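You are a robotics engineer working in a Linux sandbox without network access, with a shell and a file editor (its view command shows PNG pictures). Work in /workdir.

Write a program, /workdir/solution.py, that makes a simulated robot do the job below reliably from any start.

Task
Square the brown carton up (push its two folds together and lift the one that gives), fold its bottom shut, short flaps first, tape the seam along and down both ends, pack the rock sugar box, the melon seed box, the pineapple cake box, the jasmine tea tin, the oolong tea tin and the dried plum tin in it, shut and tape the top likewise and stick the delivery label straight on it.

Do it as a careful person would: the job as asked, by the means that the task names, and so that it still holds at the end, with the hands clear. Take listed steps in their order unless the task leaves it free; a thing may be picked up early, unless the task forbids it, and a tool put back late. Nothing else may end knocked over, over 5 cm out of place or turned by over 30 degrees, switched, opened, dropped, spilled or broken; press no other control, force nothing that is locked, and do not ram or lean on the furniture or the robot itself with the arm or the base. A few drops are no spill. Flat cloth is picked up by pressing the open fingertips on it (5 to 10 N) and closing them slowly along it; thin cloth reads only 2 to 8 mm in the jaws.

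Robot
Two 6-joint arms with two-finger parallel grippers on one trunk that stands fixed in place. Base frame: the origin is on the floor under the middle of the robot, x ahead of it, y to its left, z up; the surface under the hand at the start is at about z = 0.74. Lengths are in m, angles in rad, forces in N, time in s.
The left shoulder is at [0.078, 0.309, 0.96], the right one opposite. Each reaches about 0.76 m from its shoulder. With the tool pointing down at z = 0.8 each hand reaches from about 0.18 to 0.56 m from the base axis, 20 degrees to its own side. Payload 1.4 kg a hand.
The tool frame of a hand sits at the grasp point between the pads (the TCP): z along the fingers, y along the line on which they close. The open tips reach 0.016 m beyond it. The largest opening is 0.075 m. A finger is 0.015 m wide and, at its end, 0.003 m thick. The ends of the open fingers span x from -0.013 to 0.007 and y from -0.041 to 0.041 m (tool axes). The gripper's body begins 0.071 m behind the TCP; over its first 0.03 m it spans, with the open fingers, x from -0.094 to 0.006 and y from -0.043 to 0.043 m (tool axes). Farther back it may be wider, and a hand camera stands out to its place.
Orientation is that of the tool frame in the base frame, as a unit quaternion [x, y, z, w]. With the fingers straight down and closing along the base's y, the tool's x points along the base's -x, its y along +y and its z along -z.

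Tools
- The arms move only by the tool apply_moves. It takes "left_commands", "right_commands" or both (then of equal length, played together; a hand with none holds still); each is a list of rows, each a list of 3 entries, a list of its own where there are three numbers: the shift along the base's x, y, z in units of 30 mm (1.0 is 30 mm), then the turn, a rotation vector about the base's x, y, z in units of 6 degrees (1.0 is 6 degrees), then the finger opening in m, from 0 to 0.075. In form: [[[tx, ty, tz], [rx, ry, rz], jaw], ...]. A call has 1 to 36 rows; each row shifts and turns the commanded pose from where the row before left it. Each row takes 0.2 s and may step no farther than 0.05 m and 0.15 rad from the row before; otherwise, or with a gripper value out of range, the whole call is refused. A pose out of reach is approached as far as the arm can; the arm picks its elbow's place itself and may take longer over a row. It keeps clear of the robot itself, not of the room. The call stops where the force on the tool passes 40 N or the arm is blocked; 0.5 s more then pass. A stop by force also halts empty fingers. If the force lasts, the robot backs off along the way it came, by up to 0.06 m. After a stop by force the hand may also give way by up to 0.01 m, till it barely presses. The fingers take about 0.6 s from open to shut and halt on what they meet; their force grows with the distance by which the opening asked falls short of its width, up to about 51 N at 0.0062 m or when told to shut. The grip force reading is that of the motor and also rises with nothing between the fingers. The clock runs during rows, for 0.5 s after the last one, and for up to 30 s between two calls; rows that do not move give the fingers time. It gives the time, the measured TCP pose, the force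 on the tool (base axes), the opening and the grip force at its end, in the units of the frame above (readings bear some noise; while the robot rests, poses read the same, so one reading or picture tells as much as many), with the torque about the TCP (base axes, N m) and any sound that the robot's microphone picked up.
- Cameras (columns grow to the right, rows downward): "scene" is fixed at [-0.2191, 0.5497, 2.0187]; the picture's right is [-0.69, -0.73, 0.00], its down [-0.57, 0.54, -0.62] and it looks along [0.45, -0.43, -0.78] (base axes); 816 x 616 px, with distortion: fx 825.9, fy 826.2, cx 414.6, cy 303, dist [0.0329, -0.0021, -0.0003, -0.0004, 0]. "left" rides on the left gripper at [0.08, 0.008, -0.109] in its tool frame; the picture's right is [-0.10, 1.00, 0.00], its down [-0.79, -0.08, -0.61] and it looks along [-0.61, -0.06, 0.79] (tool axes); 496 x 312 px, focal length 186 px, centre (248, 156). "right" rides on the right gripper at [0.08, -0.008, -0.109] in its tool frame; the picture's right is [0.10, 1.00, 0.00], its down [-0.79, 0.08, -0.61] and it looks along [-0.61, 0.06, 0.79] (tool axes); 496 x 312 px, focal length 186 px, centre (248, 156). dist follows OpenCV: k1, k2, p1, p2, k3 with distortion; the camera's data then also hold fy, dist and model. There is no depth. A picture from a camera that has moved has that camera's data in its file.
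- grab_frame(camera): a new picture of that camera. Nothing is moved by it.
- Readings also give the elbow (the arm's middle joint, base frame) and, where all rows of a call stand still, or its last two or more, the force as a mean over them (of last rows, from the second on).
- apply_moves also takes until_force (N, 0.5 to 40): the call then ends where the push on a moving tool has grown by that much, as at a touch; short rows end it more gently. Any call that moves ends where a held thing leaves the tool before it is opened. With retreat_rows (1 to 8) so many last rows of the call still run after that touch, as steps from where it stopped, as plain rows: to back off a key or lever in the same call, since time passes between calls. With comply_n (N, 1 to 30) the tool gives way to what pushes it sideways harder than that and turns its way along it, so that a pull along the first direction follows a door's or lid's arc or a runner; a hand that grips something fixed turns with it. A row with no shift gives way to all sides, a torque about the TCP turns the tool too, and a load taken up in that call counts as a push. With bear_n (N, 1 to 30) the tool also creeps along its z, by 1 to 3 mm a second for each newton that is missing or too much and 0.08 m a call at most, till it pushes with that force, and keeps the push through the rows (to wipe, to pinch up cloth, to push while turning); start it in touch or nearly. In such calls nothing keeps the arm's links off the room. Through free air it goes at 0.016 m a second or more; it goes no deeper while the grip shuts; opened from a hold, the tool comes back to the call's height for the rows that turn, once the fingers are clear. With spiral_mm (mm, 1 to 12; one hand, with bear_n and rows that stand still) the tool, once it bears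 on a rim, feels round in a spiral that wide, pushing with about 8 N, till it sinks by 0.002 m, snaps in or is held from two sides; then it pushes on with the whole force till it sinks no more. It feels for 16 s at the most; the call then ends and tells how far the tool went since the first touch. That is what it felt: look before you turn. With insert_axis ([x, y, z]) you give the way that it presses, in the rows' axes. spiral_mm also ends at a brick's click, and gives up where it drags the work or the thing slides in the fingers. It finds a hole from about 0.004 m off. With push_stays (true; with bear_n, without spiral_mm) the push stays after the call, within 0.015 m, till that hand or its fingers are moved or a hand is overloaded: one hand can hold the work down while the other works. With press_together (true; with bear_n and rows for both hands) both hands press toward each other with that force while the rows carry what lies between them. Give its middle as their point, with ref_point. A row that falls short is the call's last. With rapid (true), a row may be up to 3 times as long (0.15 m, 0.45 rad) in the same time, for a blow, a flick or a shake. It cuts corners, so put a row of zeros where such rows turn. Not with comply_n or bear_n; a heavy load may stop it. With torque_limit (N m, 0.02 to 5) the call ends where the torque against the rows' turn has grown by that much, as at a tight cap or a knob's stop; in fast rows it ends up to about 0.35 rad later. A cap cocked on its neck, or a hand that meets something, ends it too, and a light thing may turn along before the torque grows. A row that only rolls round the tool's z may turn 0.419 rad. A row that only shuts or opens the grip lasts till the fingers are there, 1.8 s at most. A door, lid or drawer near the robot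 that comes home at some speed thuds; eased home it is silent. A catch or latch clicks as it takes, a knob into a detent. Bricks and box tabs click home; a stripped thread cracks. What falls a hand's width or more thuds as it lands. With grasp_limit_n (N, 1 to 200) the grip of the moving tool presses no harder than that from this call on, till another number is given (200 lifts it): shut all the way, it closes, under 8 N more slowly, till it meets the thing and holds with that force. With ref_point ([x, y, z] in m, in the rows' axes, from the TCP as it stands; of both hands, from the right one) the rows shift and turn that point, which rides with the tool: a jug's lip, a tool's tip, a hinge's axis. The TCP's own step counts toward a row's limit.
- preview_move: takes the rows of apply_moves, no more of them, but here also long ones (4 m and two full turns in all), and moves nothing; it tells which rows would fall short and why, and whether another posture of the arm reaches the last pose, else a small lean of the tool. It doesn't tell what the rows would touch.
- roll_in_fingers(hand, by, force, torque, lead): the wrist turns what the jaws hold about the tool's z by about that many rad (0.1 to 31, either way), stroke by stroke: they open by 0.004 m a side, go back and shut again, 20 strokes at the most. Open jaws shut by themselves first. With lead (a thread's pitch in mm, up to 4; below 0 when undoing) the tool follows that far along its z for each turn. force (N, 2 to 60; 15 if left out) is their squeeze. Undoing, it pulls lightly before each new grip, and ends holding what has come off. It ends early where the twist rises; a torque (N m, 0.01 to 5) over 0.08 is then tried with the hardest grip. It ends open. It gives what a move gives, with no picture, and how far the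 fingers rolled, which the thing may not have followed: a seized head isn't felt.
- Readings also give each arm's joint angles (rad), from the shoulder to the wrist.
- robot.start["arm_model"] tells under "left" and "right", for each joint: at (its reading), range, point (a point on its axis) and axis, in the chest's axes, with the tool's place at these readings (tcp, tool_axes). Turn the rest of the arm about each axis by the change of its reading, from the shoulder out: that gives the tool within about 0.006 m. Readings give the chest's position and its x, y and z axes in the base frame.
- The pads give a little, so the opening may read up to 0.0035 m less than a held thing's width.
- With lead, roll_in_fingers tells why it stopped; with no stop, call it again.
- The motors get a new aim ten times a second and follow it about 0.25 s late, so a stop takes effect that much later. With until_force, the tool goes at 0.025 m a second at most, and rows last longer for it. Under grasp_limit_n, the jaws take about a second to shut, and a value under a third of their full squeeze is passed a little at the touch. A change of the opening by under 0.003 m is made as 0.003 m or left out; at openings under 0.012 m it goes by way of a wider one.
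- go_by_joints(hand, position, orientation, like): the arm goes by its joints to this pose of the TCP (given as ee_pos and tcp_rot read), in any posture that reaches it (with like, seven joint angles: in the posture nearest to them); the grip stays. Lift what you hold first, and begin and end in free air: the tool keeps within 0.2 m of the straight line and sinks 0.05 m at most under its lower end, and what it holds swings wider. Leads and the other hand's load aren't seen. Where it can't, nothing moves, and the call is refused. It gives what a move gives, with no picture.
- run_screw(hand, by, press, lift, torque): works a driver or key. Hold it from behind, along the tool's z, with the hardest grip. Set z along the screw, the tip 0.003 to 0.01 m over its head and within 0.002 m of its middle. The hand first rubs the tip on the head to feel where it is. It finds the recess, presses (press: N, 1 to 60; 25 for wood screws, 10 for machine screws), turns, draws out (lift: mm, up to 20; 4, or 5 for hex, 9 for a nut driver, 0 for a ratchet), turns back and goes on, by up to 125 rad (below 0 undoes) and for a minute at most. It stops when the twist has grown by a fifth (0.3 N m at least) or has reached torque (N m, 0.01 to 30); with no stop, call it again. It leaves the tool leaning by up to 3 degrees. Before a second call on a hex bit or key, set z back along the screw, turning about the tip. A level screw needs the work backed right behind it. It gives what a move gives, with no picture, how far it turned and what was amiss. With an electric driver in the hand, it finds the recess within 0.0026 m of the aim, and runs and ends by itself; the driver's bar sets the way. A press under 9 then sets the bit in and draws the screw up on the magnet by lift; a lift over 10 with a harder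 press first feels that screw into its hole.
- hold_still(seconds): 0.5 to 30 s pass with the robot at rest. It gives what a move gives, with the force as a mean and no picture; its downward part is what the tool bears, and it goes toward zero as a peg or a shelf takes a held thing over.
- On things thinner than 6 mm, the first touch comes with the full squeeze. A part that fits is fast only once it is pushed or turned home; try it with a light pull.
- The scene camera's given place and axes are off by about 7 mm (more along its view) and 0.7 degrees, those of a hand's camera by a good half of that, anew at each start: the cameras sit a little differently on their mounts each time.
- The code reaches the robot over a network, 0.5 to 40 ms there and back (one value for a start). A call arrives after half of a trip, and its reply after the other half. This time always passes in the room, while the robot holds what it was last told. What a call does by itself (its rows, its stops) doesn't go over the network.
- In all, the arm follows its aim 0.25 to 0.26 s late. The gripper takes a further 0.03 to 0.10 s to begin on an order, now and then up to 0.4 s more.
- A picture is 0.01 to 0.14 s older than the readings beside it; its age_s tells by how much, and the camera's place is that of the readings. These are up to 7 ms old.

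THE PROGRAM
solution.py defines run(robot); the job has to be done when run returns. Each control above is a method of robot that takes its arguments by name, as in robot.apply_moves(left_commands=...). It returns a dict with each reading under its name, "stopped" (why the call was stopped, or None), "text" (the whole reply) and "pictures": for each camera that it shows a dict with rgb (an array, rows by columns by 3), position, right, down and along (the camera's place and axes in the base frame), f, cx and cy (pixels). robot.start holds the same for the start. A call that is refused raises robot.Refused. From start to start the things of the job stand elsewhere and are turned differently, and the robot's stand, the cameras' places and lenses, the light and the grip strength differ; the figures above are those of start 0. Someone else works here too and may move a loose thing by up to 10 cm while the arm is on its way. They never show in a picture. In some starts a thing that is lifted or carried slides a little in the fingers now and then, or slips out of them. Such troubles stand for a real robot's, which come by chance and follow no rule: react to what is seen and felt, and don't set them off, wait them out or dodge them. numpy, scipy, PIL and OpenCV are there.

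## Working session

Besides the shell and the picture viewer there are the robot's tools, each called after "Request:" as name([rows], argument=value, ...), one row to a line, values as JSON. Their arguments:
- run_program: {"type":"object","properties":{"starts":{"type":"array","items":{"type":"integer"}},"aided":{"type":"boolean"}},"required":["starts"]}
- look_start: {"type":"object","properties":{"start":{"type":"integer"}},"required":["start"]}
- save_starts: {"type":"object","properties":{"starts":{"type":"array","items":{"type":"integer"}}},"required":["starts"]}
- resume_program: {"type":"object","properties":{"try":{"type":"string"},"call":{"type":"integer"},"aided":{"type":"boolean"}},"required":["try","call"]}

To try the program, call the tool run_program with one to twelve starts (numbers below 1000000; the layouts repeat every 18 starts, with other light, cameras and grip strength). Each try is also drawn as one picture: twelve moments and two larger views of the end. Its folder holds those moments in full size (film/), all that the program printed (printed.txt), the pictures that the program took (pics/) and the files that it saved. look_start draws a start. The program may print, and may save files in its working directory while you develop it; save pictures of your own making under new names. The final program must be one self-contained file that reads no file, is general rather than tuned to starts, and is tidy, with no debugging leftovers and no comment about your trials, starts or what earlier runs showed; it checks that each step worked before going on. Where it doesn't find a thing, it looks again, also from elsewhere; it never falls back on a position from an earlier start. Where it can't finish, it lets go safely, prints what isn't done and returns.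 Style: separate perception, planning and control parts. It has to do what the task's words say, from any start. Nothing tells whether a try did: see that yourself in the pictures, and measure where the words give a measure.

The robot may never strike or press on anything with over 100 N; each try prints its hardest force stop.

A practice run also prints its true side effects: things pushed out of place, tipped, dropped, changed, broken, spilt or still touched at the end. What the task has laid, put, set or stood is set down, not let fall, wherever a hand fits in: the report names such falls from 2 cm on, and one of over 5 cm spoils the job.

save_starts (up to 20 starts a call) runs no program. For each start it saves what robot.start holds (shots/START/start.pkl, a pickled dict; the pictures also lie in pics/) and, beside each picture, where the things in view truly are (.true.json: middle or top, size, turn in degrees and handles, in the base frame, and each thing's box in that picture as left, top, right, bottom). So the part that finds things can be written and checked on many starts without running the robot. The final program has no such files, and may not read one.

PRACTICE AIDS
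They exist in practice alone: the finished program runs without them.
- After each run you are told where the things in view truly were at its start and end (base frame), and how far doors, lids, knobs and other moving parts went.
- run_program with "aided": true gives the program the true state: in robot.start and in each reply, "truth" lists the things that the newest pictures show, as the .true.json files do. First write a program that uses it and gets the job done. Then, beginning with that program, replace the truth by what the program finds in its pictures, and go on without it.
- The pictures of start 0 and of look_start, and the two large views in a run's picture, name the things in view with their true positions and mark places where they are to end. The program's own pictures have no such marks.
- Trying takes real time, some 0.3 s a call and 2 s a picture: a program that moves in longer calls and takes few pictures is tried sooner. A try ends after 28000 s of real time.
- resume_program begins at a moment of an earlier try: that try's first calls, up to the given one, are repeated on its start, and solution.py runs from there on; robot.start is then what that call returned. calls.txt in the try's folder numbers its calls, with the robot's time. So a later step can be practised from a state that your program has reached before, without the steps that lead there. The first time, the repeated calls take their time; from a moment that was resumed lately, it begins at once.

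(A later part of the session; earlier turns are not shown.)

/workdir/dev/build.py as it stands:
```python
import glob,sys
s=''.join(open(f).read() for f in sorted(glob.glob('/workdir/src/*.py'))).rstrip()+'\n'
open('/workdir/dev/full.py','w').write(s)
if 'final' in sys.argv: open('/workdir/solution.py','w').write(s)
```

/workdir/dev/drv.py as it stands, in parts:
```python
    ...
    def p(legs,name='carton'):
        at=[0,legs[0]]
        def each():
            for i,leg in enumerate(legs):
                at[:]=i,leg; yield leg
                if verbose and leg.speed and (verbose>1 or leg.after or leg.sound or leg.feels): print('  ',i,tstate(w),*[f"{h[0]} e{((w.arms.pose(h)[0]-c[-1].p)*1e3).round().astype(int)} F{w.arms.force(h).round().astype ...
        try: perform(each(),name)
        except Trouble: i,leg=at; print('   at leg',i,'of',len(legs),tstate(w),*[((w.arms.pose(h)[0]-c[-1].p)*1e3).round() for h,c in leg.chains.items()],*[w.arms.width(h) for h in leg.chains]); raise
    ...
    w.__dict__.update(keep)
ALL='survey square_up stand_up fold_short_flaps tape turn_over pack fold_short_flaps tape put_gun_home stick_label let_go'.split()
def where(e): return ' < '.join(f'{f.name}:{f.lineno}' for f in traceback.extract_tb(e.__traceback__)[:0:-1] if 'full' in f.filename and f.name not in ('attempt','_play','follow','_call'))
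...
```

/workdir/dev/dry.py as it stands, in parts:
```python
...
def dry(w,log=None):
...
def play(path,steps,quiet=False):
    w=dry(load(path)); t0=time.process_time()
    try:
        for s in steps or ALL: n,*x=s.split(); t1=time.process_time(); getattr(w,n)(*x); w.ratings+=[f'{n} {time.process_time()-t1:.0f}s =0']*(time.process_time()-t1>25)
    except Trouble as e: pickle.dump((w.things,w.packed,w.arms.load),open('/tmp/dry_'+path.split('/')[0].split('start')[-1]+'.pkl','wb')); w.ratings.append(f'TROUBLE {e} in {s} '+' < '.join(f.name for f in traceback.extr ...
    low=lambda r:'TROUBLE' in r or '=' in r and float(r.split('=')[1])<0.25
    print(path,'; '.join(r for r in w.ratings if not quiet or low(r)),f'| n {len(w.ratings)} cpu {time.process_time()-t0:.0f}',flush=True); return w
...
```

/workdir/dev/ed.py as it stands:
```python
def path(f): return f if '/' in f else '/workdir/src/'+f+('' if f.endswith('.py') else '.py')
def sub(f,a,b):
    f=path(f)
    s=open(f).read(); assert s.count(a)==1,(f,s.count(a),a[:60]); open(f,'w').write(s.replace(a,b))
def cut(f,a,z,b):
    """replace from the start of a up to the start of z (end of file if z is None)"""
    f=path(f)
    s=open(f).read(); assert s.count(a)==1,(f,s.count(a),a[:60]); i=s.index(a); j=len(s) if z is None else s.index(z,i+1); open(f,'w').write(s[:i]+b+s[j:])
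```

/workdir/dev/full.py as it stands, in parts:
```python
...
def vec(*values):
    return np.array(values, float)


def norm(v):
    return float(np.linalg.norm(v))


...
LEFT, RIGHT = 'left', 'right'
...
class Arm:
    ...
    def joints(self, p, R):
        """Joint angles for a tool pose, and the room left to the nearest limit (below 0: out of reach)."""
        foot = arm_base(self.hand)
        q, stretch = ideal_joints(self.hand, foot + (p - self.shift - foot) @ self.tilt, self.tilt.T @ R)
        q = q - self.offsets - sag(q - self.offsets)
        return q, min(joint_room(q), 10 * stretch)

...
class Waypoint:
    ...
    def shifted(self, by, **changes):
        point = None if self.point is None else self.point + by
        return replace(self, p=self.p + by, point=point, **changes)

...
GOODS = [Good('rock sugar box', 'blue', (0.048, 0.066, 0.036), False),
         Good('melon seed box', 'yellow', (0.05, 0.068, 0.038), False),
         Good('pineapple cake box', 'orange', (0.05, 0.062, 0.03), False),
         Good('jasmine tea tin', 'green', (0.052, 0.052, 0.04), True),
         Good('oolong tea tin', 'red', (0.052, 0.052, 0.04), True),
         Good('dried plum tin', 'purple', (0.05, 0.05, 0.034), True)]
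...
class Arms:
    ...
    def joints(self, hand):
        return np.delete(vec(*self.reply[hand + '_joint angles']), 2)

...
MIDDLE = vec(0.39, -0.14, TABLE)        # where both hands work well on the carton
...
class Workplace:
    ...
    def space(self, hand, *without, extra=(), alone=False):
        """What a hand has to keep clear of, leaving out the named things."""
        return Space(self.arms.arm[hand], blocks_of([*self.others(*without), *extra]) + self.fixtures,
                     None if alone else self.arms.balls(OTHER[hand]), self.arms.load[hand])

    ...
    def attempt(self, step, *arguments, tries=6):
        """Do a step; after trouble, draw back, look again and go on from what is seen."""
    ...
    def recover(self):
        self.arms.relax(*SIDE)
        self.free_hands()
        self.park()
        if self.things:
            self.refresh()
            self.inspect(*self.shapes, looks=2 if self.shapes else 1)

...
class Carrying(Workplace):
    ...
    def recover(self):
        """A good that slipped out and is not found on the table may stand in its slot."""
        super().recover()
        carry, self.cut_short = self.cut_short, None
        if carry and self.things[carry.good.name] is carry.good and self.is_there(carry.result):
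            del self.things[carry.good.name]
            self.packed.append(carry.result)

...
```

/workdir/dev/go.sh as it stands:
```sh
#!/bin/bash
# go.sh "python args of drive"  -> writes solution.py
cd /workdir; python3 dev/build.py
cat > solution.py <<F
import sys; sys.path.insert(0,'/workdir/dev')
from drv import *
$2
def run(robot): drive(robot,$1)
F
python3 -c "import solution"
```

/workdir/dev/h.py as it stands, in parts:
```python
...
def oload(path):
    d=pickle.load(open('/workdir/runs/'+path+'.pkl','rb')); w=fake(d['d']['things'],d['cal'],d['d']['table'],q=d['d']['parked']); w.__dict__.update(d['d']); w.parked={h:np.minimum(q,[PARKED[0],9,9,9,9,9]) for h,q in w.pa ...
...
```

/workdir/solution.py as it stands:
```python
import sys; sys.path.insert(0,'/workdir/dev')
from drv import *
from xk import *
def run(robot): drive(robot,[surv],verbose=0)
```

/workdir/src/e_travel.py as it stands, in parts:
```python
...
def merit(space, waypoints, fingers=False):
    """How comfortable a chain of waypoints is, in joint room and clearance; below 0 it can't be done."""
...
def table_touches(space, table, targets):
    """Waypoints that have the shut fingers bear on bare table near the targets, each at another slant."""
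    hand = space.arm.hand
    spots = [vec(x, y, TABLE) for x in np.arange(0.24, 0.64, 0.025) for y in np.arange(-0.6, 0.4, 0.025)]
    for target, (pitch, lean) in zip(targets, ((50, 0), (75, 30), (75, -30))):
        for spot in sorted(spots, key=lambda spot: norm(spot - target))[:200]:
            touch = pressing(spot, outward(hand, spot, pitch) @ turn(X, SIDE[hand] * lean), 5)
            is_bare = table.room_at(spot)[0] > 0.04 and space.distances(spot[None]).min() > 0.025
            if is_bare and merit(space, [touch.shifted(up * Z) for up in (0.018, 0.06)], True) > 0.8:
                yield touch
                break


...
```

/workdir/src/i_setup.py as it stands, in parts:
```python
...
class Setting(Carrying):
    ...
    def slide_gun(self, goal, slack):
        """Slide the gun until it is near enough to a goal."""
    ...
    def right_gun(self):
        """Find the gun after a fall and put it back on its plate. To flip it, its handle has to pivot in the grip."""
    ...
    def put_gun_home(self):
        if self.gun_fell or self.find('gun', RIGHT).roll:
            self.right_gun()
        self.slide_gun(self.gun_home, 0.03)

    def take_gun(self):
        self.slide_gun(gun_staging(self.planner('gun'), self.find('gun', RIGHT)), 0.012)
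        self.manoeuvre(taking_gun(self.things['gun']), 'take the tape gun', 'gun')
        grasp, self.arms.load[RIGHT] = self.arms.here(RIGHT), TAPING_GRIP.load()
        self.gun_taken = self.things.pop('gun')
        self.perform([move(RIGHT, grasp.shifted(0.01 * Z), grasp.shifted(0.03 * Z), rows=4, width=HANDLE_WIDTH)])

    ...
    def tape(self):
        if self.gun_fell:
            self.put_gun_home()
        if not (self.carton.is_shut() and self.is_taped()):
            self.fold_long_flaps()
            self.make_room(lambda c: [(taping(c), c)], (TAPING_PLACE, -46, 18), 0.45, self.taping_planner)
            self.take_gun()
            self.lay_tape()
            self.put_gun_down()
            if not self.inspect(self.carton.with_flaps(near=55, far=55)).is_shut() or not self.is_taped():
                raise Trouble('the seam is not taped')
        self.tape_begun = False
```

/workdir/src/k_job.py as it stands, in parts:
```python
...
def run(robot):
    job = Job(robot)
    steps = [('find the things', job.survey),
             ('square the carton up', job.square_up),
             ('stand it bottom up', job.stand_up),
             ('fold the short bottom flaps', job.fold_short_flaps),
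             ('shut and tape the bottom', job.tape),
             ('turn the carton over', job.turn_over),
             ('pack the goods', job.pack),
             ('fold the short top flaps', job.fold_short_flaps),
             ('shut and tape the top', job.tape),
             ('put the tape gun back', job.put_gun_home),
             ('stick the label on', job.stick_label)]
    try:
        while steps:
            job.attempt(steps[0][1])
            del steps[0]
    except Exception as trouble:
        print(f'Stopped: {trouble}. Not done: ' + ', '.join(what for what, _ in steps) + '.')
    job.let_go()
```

Request:
run_program(starts=[152,154], aided=true)

```text
start 152: the program ran to its end; ended at 161 s after 67 calls; force stops 0; side effects: none; picture: runs/139_start152/film.png
truly, at the start (base frame, m): brown carton middle [0.462, -0.264, 0.742], turned -76.0 degrees; rock sugar box middle [0.32, 0.11, 0.758], turned 168.0 degrees; brown carton inside top [0.419, -0.275, 0.818], turned -76.0 degrees; melon seed box middle [0.404, 0.101, 0.759], turned 29.0 degrees; pineapple cake box middle [0.562, -0.066, 0.755], turned -32.0 degrees; jasmine tea tin middle [0.327, -0.097, 0.76], turned -24.0 degrees; oolong tea tin middle [0.43, -0.012, 0.76], turned 105.0 degrees; dried plum tin middle [0.616, 0.062, 0.757], turned 104.0 degrees; delivery label middle [0.668, -0.194, 0.815], turned -121.0 degrees; brown carton left bottom flap middle [0.371, -0.25, 0.748], turned to 0.0 degrees (shut 90.0, open 0.0); brown carton front bottom flap middle [0.376, -0.285, 0.742], turned to 0.0 degrees (shut 90.0, open 0.0); brown carton left wall middle [0.453, -0.23, 0.748], turned to 2.0 degrees (shut 90.0, open 0.0); brown carton back bottom flap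 middle [0.413, -0.431, 0.751], turned to 0.0 degrees (shut 90.0, open 0.0); brown carton left top flap middle [0.536, -0.209, 0.748], turned to 0.0 degrees (shut 90.0, open 0.0); brown carton back wall middle [0.499, -0.409, 0.751], turned to 178.0 degrees (shut 90.0, open 0.0); brown carton front top flap middle [0.548, -0.242, 0.742], turned to 0.0 degrees (shut 90.0, open 0.0)
truly, at the end (base frame, m): brown carton middle [0.462, -0.264, 0.742], turned -76.0 degrees; rock sugar box middle [0.32, 0.11, 0.758], turned 168.0 degrees; brown carton inside top [0.419, -0.275, 0.818], turned -76.0 degrees; melon seed box middle [0.404, 0.101, 0.759], turned 29.0 degrees; pineapple cake box middle [0.562, -0.066, 0.755], turned -32.0 degrees; jasmine tea tin middle [0.327, -0.097, 0.76], turned -24.0 degrees; oolong tea tin middle [0.43, -0.012, 0.76], turned 105.0 degrees; dried plum tin middle [0.616, 0.062, 0.757], turned 104.0 degrees; delivery label middle [0.668, -0.194, 0.815], turned -121.0 degrees; brown carton back bottom flap middle [0.413, -0.431, 0.751], turned to 0.0 degrees (shut 90.0, open 0.0); brown carton front bottom flap middle [0.376, -0.285, 0.742], turned to 0.0 degrees (shut 90.0, open 0.0); brown carton left bottom flap middle [0.371, -0.25, 0.748], turned to 0.0 degrees (shut 90.0, open 0.0); brown carton back wall middle [0.499, -0.409, 0.751], turned to 178.0 degrees (shut 90.0, open 0.0)
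truly, parts that move: brown carton left bottom flap turns from 90 (shut) to 0 (open) degrees: 0 at the start, 0 to 0 on the way, 0 at the end; brown carton front bottom flap turns from 90 (shut) to 0 (open) degrees: 0 at the start, 0 to 0 on the way, 0 at the end; brown carton left wall turns from 90 (shut) to 0 (open) degrees: 2 at the start, 2 to 2 on the way, 2 at the end; brown carton back bottom flap turns from 90 (shut) to 0 (open) degrees: 0 at the start, 0 to 0 on the way, 0 at the end; brown carton left top flap turns from 90 (shut) to 0 (open) degrees: 0 at the start, 0 to 0 on the way, 0 at the end; brown carton back wall turns from 90 (shut) to 0 (open) degrees: 178 at the start, 178 to 178 on the way, 178 at the end; brown carton front top flap turns from 90 (shut) to 0 (open) degrees: 0 at the start, 0 to 0 on the way, 0 at the end; brown carton back top flap turns from 90 (shut) to 0 (open) degrees: 0 at the start, 0 to 0 on the way, 0 at the end
39 r 6 [ 0.372 -0.249  0.928] [ 18. -18. 143.  20.  91. -89.] [ 1.  1. -0.] 
41 r 16 [ 0.354 -0.264  0.909] [ -8.  -3. 129.  32.  62.  -5.] [-1. -0.  0.] 
43 r 12 [0.243 0.027 0.966] [ 68.   3. 109.  49. 120. 102.] [-1. -1.  0.] 
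45 r 13 [ 0.428 -0.17   0.886] [24. 26. 94. 47. 99. -8.] [-1. -0. -1.] 
47 r 11 [ 0.273 -0.427  1.133] [-31. -20.  89.  74.  90.  -0.] [0. 0. 0.] 
   agreed 10 11 1 scene share 0.87
   agreed 10 11 1 scene share 0.87
48 l 18 [ 0.48  -0.042  0.808] [39. 46. 87.  8. 89. -1.] [ 1. -1. -0.] 
49 l 8 [ 0.475 -0.037  0.754] [39. 52. 89.  2. 89. -1.] [-2.  2.  7.] 
50 l 6 [ 0.479 -0.041  0.801] [39. 46. 88.  7. 89. -1.] [-0.  1. -1.] 
51 l 9 [ 0.392 -0.066  0.808] [ 38.  62.  52.  58.  58. -13.] [-1.  1. -0.] 
52 l 8 [ 0.389 -0.062  0.754] [ 38.  67.  56.  51.  58. -13.] [1. 1. 6.] 
53 l 5 [ 0.392 -0.064  0.798] [ 38.  64.  52.  58.  58. -13.] [-2.  1. -1.] 
54 l 11 [ 0.381 -0.052  0.807] [ 57.  56.  64.  51. 122.  10.] [ 1. -1. -1.] 
55 l 8 [ 0.376 -0.049  0.754] [ 57.  61.  67.  45. 121.  10.] [-1.  0.  7.] 
56 l 5 [ 0.379 -0.051  0.799] [ 57.  58.  64.  52. 122.  10.] [-1.  0. -0.] 
57 l 19 [0.265 0.431 1.141] [-31. -19.  88.  74.  91.   0.] [ 1. -0.  1.] 
58 r 14 [ 0.432 -0.13   0.809] [ 25.  20. 131. -13.  92.   3.] [-1. -0.  1.] 
59 r 8 [ 0.421 -0.136  0.754] [ 25.  29. 134. -23.  92.   3.] [-6. -3. 16.] 
60 r 5 [ 0.426 -0.132  0.803] [ 26.  20. 132. -13.  92.   3.] [ 0.  1. -1.] 
61 r 6 [ 0.387 -0.136  0.806] [ 15.  32. 108.  31.  59. -13.] [-1. -0.  0.] 
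62 r 8 [ 0.386 -0.138  0.754] [ 15.  40. 109.  23.  60. -14.] [ 1. -1.  6.] 
63 r 5 [ 0.386 -0.138  0.801] [ 15.  34. 107.  32.  59. -13.] [ 1. -0. -2.] 
64 r 17 [ 0.414 -0.59   0.806] [-30.  50.  77.  43. 124.  14.] [-0.  0.  1.] 
65 r 8 [ 0.412 -0.588  0.755] [-30.  55.  79.  36. 124.  14.] [1. 1. 6.] 
66 r 5 [ 0.414 -0.589  0.802] [-29.  51.  76.  43. 124.  14.] [ 1. -0.  0.] 
67 r 11 [ 0.27  -0.423  1.128] [-32. -20.  89.  74.  90.  -0.] [1. 0. 0.] 
   agreed 10 11 1 scene share 0.87
   touches lllrrr [-3.3 -2.3 -2.2 -2.9 -2.5 -1.8] -> [-3.1 -2.1 -2.  -2.7 -2.4 -1.7] 
   before cart(3,2,1) gun(4,4,0) feed(0,4,-0) rock(1,2,0) melo(1,2,0) pine(0,3,0) jasm(2,2,0) oolo(1,3,0) drie(-1,4,0)
surv  call 67 cpu 37 [ 462 -264  742] y-76 t0 sh2 B 0 -0 0 0 T 0 -1 0 0
DONE recovered at []

start 154: the program ran to its end; ended at 173 s after 64 calls; force stops 0; side effects: none; picture: runs/139_start154/film.png
truly, at the start (base frame, m): brown carton middle [0.299, -0.045, 0.742], turned -90.0 degrees; rock sugar box middle [0.21, 0.305, 0.758], turned -28.0 degrees; brown carton inside top [0.254, -0.045, 0.818], turned -90.0 degrees; melon seed box middle [0.551, 0.267, 0.759], turned 110.0 degrees; pineapple cake box middle [0.225, 0.179, 0.755], turned -103.0 degrees; jasmine tea tin middle [0.527, 0.153, 0.76], turned -40.0 degrees; oolong tea tin middle [0.426, 0.13, 0.76], turned -121.0 degrees; dried plum tin middle [0.421, 0.281, 0.757], turned 50.0 degrees; delivery label middle [0.529, 0.01, 0.815], turned -90.0 degrees; brown carton left wall middle [0.299, -0.01, 0.748], turned to 2.0 degrees (shut 90.0, open 0.0); brown carton left bottom flap middle [0.214, -0.01, 0.748], turned to 0.0 degrees (shut 90.0, open 0.0); brown carton front bottom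 flap middle [0.21, -0.045, 0.742], turned to 0.0 degrees (shut 90.0, open 0.0); brown carton left top flap middle [0.384, -0.01, 0.748], turned to 0.0 degrees (shut 90.0, open 0.0); brown carton front top flap middle [0.388, -0.045, 0.742], turned to 0.0 degrees (shut 90.0, open 0.0); brown carton back wall middle [0.299, -0.195, 0.751], turned to 178.0 degrees (shut 90.0, open 0.0); brown carton back bottom flap middle [0.21, -0.195, 0.751], turned to 0.0 degrees (shut 90.0, open 0.0)
truly, at the end (base frame, m): brown carton middle [0.299, -0.045, 0.742], turned -90.0 degrees; rock sugar box middle [0.21, 0.305, 0.758], turned -28.0 degrees; brown carton inside top [0.254, -0.045, 0.818], turned -90.0 degrees; melon seed box middle [0.551, 0.267, 0.759], turned 110.0 degrees; pineapple cake box middle [0.225, 0.179, 0.755], turned -103.0 degrees; jasmine tea tin middle [0.527, 0.153, 0.76], turned -40.0 degrees; oolong tea tin middle [0.426, 0.13, 0.76], turned -121.0 degrees; dried plum tin middle [0.421, 0.281, 0.757], turned 50.0 degrees; delivery label middle [0.529, 0.01, 0.815], turned -90.0 degrees; long post middle [0.319, -0.671, 0.827], turned 90.0 degrees; long post middle [0.369, -0.671, 0.827], turned 90.0 degrees; red tape gun middle [0.333, -0.453, 0.769], turned 5.0 degrees; copper valve needle middle [0.269, -0.719, 0.805], turned 90.0 degrees; long post middle [0.419, -0.671, 0.827], turned 90.0 degrees; short post middle [0.319, -0.719, 0.791], turned 90.0 degrees; short post middle [0.369, -0.719, 0.791], turned 90.0 degrees
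truly, parts that move: brown carton left wall turns from 90 (shut) to 0 (open) degrees: 2 at the start, 2 to 2 on the way, 2 at the end; brown carton left bottom flap turns from 90 (shut) to 0 (open) degrees: 0 at the start, 0 to 0 on the way, 0 at the end; brown carton front bottom flap turns from 90 (shut) to 0 (open) degrees: 0 at the start, 0 to 0 on the way, 0 at the end; brown carton left top flap turns from 90 (shut) to 0 (open) degrees: 0 at the start, 0 to 0 on the way, 0 at the end; brown carton front top flap turns from 90 (shut) to 0 (open) degrees: 0 at the start, 0 to 0 on the way, 0 at the end; brown carton back wall turns from 90 (shut) to 0 (open) degrees: 178 at the start, 178 to 178 on the way, 178 at the end; brown carton back bottom flap turns from 90 (shut) to 0 (open) degrees: 0 at the start, 0 to 0 on the way, 0 at the end; brown carton back top flap turns from 90 (shut) to 0 (open) degrees: 0 at the start, 0 to 0 on the way, 0 at the end
39 r 27 [0.298 0.074 0.883] [ 58.  40.  70.  70. 105.  97.] [-0. -1.  0.] 
41 r 15 [0.297 0.01  0.885] [58. 26. 94. 47. 99. -8.] [1. 0. 0.] 
43 r 15 [ 0.299 -0.046  0.919] [ 23.   7. 132.   9.  43.  39.] [-1.  0.  1.] 
45 r 6 [ 0.344 -0.1    0.93 ] [19. 25. 93. 62. 54. -1.] [-1.  0. -0.] 
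47 r 14 [ 0.216 -0.489  1.134] [-52. -20.  89.  74.  90.   0.] [-0. -1.  0.] 
   agreed 10 11 1 scene share 0.82
   agreed 10 11 1 scene share 0.82
48 l 12 [0.381 0.204 0.809] [ 16.  10. 146. -15.  89.   2.] [2. 1. 0.] 
49 l 8 [0.37  0.206 0.755] [ 16.  23. 149. -28.  89.   2.] [-9.  4. 20.] 
50 l 5 [0.377 0.204 0.804] [ 16.  11. 147. -16.  89.   2.] [ 0. -0.  0.] 
51 l 8 [0.331 0.097 0.806] [ 50.  30. 112.  33. 122.  19.] [-0.  0. -0.] 
52 l 8 [0.326 0.097 0.753] [ 50.  38. 113.  24. 121.  19.] [-2. -0.  7.] 
53 l 5 [0.329 0.097 0.801] [ 50.  31. 112.  33. 122.  19.] [ 0.  1. -0.] 
54 l 14 [0.27  0.427 1.135] [-31. -20.  89.  74.  91.   1.] [ 2. -0.  0.] 
55 r 22 [0.333 0.089 0.81 ] [ 55.  32. 111.  -4.  90.  -1.] [-1. -1.  1.] 
56 r 8 [0.326 0.082 0.753] [ 55.  39. 113. -11.  90.  -1.] [-4. -5. 10.] 
57 r 6 [0.333 0.087 0.803] [ 55.  33. 111.  -4.  90.  -1.] [ 0.  0. -1.] 
58 r 8 [ 0.461 -0.16   0.807] [  8.  45.  86.  41.  58. -16.] [-1.  1. -0.] 
59 r 8 [ 0.459 -0.164  0.753] [  8.  51.  88.  34.  59. -16.] [-1. -1.  6.] 
60 r 5 [ 0.461 -0.161  0.802] [  8.  45.  86.  41.  58. -15.] [-0.  0. -0.] 
61 r 13 [ 0.31  -0.341  0.805] [  8.  17. 133.  28. 123.  20.] [ 0.  1. -0.] 
62 r 8 [ 0.308 -0.338  0.754] [  8.  27. 136.  15. 122.  21.] [-1.  2. 12.] 
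63 r 5 [ 0.308 -0.341  0.803] [  8.  17. 133.  27. 123.  20.] [-1.  0. -2.] 
64 r 11 [ 0.21  -0.484  1.129] [-51. -20.  89.  74.  90.   0.] [ 0.  1. -1.] 
   agreed 10 11 1 scene share 0.82
   touches llrrr [-1.7 -3.2 -3.7 -4.2 -2.7] -> [-1.6 -3.1 -3.1 -3.4 -2. ] 
   before cart(-1,-0,0) gun(-4,4,0) feed(-2,1,-0) rock(-1,2,-1) melo(-1,1,0) pine(-1,2,-0) jasm(-1,1,0) oolo(-1,1,0) drie(0,1,0)
surv  call 64 cpu 39 [299 -45 742] y-90 t0 sh2 B 0 -0 0 0 T 0 -0 0 0
DONE recovered at []
```

```bash
cd /workdir/dev; cat > /tmp/t2.py <<'E'
import sys; sys.path.insert(0,'/workdir/dev')
from dry import *
import glob
for d in sorted(glob.glob('/workdir/runs/138_start*'))+sorted(glob.glob('/workdir/runs/134_start12[1-6]')):
    w=dry(oload(d.split('/')[-1]+'/0')); k=w.things
    carton=k['carton'].place; goods=np.mean([k[g.name].place for g in GOODS]+[carton+vec(0.05,0.33,0)],axis=0); b=(goods+carton)/2
    s=d[-3:]
    for h,t in ((LEFT,(goods,MIDDLE,b)),(RIGHT,(b,MIDDLE,k['gun'].place))):
        s+=' | '+' '.join(f'{x.p[0]:.2f},{x.p[1]:.2f}:{np.degrees(w.arms.arm[h].joints(x.p,x.R)[0][2]):.0f}' for x in table_touches(w.space(h),w.table,t))
    print(s.replace('0.','.'))
E
OMP_NUM_THREADS=1 python3 /tmp/t2.py > /tmp/a.txt; python3 - <<'E'
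from ed import *
sub('e_travel.py','''    """Waypoints that have the shut fingers bear on bare table near the targets, each at another slant."""
''','''    """Waypoints that have the shut fingers bear on bare table near the targets, each at another slant.

    Places where the elbow is folded far are left out, as the arm is too stiff there to touch gently.
    """
''')
sub('e_travel.py','''            if is_bare and merit(space, [touch.shifted(up * Z) for up in (0.018, 0.06)], True) > 0.8:
''','''            is_soft = space.arm.joints(touch.p, touch.R)[0][2] < 2.05
            if is_bare and is_soft and merit(space, [touch.shifted(up * Z) for up in (0.018, 0.06)], True) > 0.8:
''')
sub('e_travel.py','norm(spot - target))[:200]:','norm(spot - target))[:300]:')
E
python3 build.py;  OMP_NUM_THREADS=1 python3 /tmp/t2.py > /tmp/b.txt; cat /tmp/a.txt; echo; cat /tmp/b.txt
```

```text
145 | .50,.11:111 .44,-.01:61 .43,-.03:61 | .43,-.03:118 .44,-.04:75 .51,-.47:68
146 | .50,.01:93 .37,-.09:56 .38,-.08:58 | .53,-.15:111 .36,-.14:115 .39,-.59:84
147 | .43,.06:126 .34,-.09:73 .35,-.10:63 | .45,-.11:120 .34,-.11:112 .41,-.54:84
148 | .48,-.02:100 .34,-.12:59 .33,-.12:56 | .43,-.15:137 .39,-.16:113 .42,-.59:79
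149 | .50,.03:100 .39,-.06:60 .38,-.08:61 | .43,-.08:125 .39,-.09:98 .46,-.51:75
150 | .53,.08:101 .34,-.09:67 .40,-.05:60 | .48,-.06:110 .34,-.11:115 .49,-.54:62
151 | .58,.08:74 .34,-.09:53 .35,-.08:62 | .48,-.11:120 .34,-.11:118 .34,-.59:97
152 | .48,-.04:89 .39,-.06:55 .38,-.05:66 | .43,-.13:133 .39,-.14:109 .46,-.56:68
153 | .45,.01:108 .44,-.01:59 .46,-.00:56 | .43,-.06:126 .44,-.06:87 .46,-.49:87
154 | .38,.23:150 .33,.10:114 | .33,.09:113 .46,-.16:88 .34,-.34:130
155 | .45,.11:123 .42,-.04:60 .40,-.05:58 | .40,-.06:131 .41,-.06:92 .34,-.46:122
156 | .55,.18:99 .43,.10:86 | .53,.09:58 .54,-.42:55
121 | .43,.20:139 .34,-.04:83 .40,-.03:69 | .41,-.03:125 .34,-.06:107 .44,-.51:85
122 | .43,.13:133 .39,-.06:62 .38,-.08:61 | .38,-.08:137 .39,-.09:100 .27,-.51:126
123 | .45,.08:124 .39,-.06:67 .38,-.08:66 | .38,-.08:135 .39,-.09:96 .46,-.54:66
124 | .48,-.07:90 .34,-.01:93 .33,-.10:69 | .48,-.08:113 .46,-.11:80 .44,-.54:79
125 | .48,.11:115 .34,.01:94 .33,-.00:94 | .33,-.01:138 .34,-.01:102 .34,-.46:125
126 | .53,.13:106 .39,-.01:77 .43,-.00:66 | .43,-.01:114 .39,-.04:90 .39,-.51:99

145 | .50,.11:111 .44,-.01:61 .43,-.03:61 | .45,-.03:112 .44,-.04:75 .51,-.47:68
146 | .50,.01:93 .37,-.09:56 .38,-.08:58 | .53,-.15:111 .36,-.14:115 .39,-.59:84
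147 | .53,.08:105 .34,-.09:73 .35,-.10:63 | .48,-.11:113 .34,-.11:112 .41,-.54:84
148 | .48,-.02:100 .34,-.12:59 .33,-.12:56 | .45,-.03:115 .39,-.16:113 .42,-.59:79
149 | .50,.03:100 .39,-.06:60 .38,-.08:61 | .48,-.08:113 .39,-.09:98 .46,-.51:75
150 | .53,.08:101 .34,-.09:67 .40,-.05:60 | .48,-.06:110 .34,-.11:115 .49,-.54:62
151 | .58,.08:74 .34,-.09:53 .35,-.08:62 | .50,-.13:116 .39,-.09:102 .34,-.59:97
152 | .48,-.04:89 .39,-.06:55 .38,-.05:66 | .50,-.11:112 .39,-.14:109 .46,-.56:68
153 | .45,.01:108 .44,-.01:59 .46,-.00:56 | .45,-.01:113 .44,-.06:87 .46,-.49:87
154 | .50,.11:108 .34,.11:113 .33,.10:114 | .33,.09:113 .46,-.16:88 .41,-.37:109
155 | .48,.11:117 .42,-.04:60 .40,-.05:58 | .48,-.06:114 .41,-.06:92 .46,-.47:89
156 | .55,.18:99 .39,.11:99 .43,.10:86 | .53,.09:58 .38,-.36:114 .54,-.42:55
121 | .45,.03:113 .34,-.04:83 .40,-.03:69 | .43,-.01:115 .34,-.06:107 .44,-.51:85
122 | .41,-.07:105 .39,-.06:62 .38,-.08:61 | .45,-.06:117 .39,-.09:100 .49,-.51:69
123 | .53,.01:93 .39,-.06:67 .38,-.08:66 | .50,-.13:111 .39,-.09:96 .46,-.54:66
124 | .48,-.07:90 .34,-.01:93 .33,-.10:69 | .48,-.08:113 .46,-.11:80 .44,-.54:79
125 | .48,.11:115 .34,.01:94 .33,-.00:94 | .46,.07:99 .34,-.01:102 .42,-.59:84
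126 | .53,.13:106 .39,-.01:77 .43,-.00:66 | .43,-.01:114 .39,-.04:90 .39,-.51:99
```

```bash
cd /workdir/dev; python3 - <<'E'
from ed import *
sub('i_setup.py','''    def take_gun(self):
        self.slide_gun(''','''    def tidy_gun(self):
        """Put the gun back. Where that can't be done, the job goes on, as the gun may not be needed any more."""
        try:
            self.attempt(self.put_gun_home, tries=4)
        except Trouble as trouble:
            print(f'The tape gun is not back in its place: {trouble}.')
            self.recover()

    def take_gun(self):
        if self.gun_fell:
            self.right_gun()
        self.slide_gun(''')
sub('i_setup.py','''        if self.gun_fell:
            self.put_gun_home()
        if not (self''','''        if self.gun_fell:
            self.tidy_gun()
        if not (self''')
sub('k_job.py',"job.put_gun_home)","job.tidy_gun)")
E
sed -i "s/tape put_gun_home stick_label let_go/tape tidy_gun stick_label let_go/" drv.py; cd ..; awk 'length>120' src/*.py; python3 dev/build.py; timeout 550 dev/o.sh <<'E' 2>&1 | tail
play('138_start151/8',['stick_label'])
play('138_start149/0',[],True)
E
cat src/f6_label.py
```

```text
138_start151/8 move carton@.45,-.18,-46=.2; rub label down@.39,.02,-118=.5 | n 2 cpu 2
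138_start149/0 roll carton@.40,-.09,-96=.2 | n 37 cpu 39
# ======================================================================================
# Planning: the label
# ======================================================================================

LABEL_HELD = 0.017      # of its length, between the fingers
LABEL_CARRIED = TABLE + 0.2


def label_grasp(feeder, roll, pitch=22):
    """The fingers round the label's free end, one over it and one under it."""
    return fingertip(feeder.free_end() + LABEL_HELD * heading(feeder.yaw), aim(feeder.yaw, pitch, roll), jaw=0.035)


def taking_label(feeder, hand, roll):
    """Ways to pinch the label's free end and lift it off the feeder."""
    for pitch in (22, 14, 30):
        grasp, back = label_grasp(feeder, roll, pitch), -heading(feeder.yaw)
        before, shut = grasp.shifted(0.035 * back), replace(grasp, jaw=0)
        yield [reach(hand, before.shifted(0.02 * back + 0.02 * Z)), move(hand, before, exact=True),
               move(hand, grasp, speed=0.04, exact=True, slack=0.008), move(hand, shut, rows=4),
               move(hand, shut.shifted(0.015 * back + 0.015 * Z), shut.shifted(0.04 * back + 0.06 * Z),
                    shut.shifted(0.04 * back + (LABEL_CARRIED - LABEL_LEVEL) * Z), speed=0.05)]


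def laying_label(carton, feeder, hand, roll):
    """Ways to lay the held label on the carton, far end first, and to let go while the other hand holds it down."""
    other = OTHER[hand]
    yaw = carton.yaw + 180 * int(carton.along @ (carton.place - arm_base(hand)) < 0)
    ahead = azimuth(carton.place - arm_base(other))
    start = at_height(feeder.free_end() - 0.02 * heading(feeder.yaw), LABEL_CARRIED)
    for steep, swing, half in itertools.product((70, 55), (0, 40, -40), (-1, 1)):
        middle = label_on(carton, half).place

        def holding(onward, up, jaw=0.0):
            tip = middle + (onward + LABEL_HELD - LABEL_SIZE[0] / 2) * heading(yaw) + up * Z
            return fingertip(tip, aim(yaw, 26, roll), jaw=jaw)

        def dab(onward, push, up=0.0):
            return pressing(middle + onward * heading(yaw) + up * Z, aim(ahead + swing, steep), push)

        above = holding(0.018, LABEL_CARRIED - middle[2])
        across = [fingertip(start + t * (above.point - start), aim(feeder.yaw + t * wrap(yaw - feeder.yaw), 26, roll))
                  for t in np.linspace(0, 1, 5)]
        yield [move(hand, *across),
               move(hand, holding(0.018, 0.07), exact=True, slack=0.008),
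               move(hand, holding(0.017, 0.055), holding(0.008, 0.035), holding(0.002, 0.018),
                    holding(0, 0.007), rows=3),
               reach(other, dab(0.035, 0, 0.06)),
               move(other, dab(0.035, 0, 0.01), dab(0.035, 6), dab(0.035, 6), dab(0.035, 0, 0.01),
                    dab(0.01, 0, 0.01), dab(0.01, 7), rows=3),
               move(hand, holding(0, 0.01, 0.01), rows=4),
               move(hand, holding(-0.03, 0.012, 0.01), holding(-0.045, 0.02, 0.01), holding(-0.045, 0.06, 0.01),
                    speed=0.04),
               move(other, dab(0.01, 0), dab(0.01, 0, 0.06), rows=3)]


def smoothing(label):
    """Ways to rub the label down in three lanes, with the smooth side of the fingers trailing."""
    for hand, flip, swing in itertools.product((RIGHT, LEFT), (0, 180), (0, 30, -30)):
        onward, aside = heading(label.yaw + flip), heading(label.yaw + flip + 90)

        def at(along, lane, push, up=0.0):
            return pressing(label.place + along * onward + lane * aside + up * Z,
                            aim(label.yaw + flip + swing, 42), push)

        yield [reach(hand, at(0.05, 0, 0, 0.06)),
               *(move(hand, at(0.05, lane, 0, 0.012), at(0.05, lane, 0), at(0.05, lane, 6),
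                      *(at(along, lane, 6) for along in np.linspace(0.05, -0.055, 6)),
                      at(-0.052, lane, 0), at(-0.052, lane, 0, 0.015), rows=3) for lane in (0, 0.025, -0.025)),
               move(hand, at(-0.052, -0.025, 0, 0.06))]
```

```bash
cd /workdir; dev/go.sh "0,tries=6,quiet=True"
```

```text
(no output)
```

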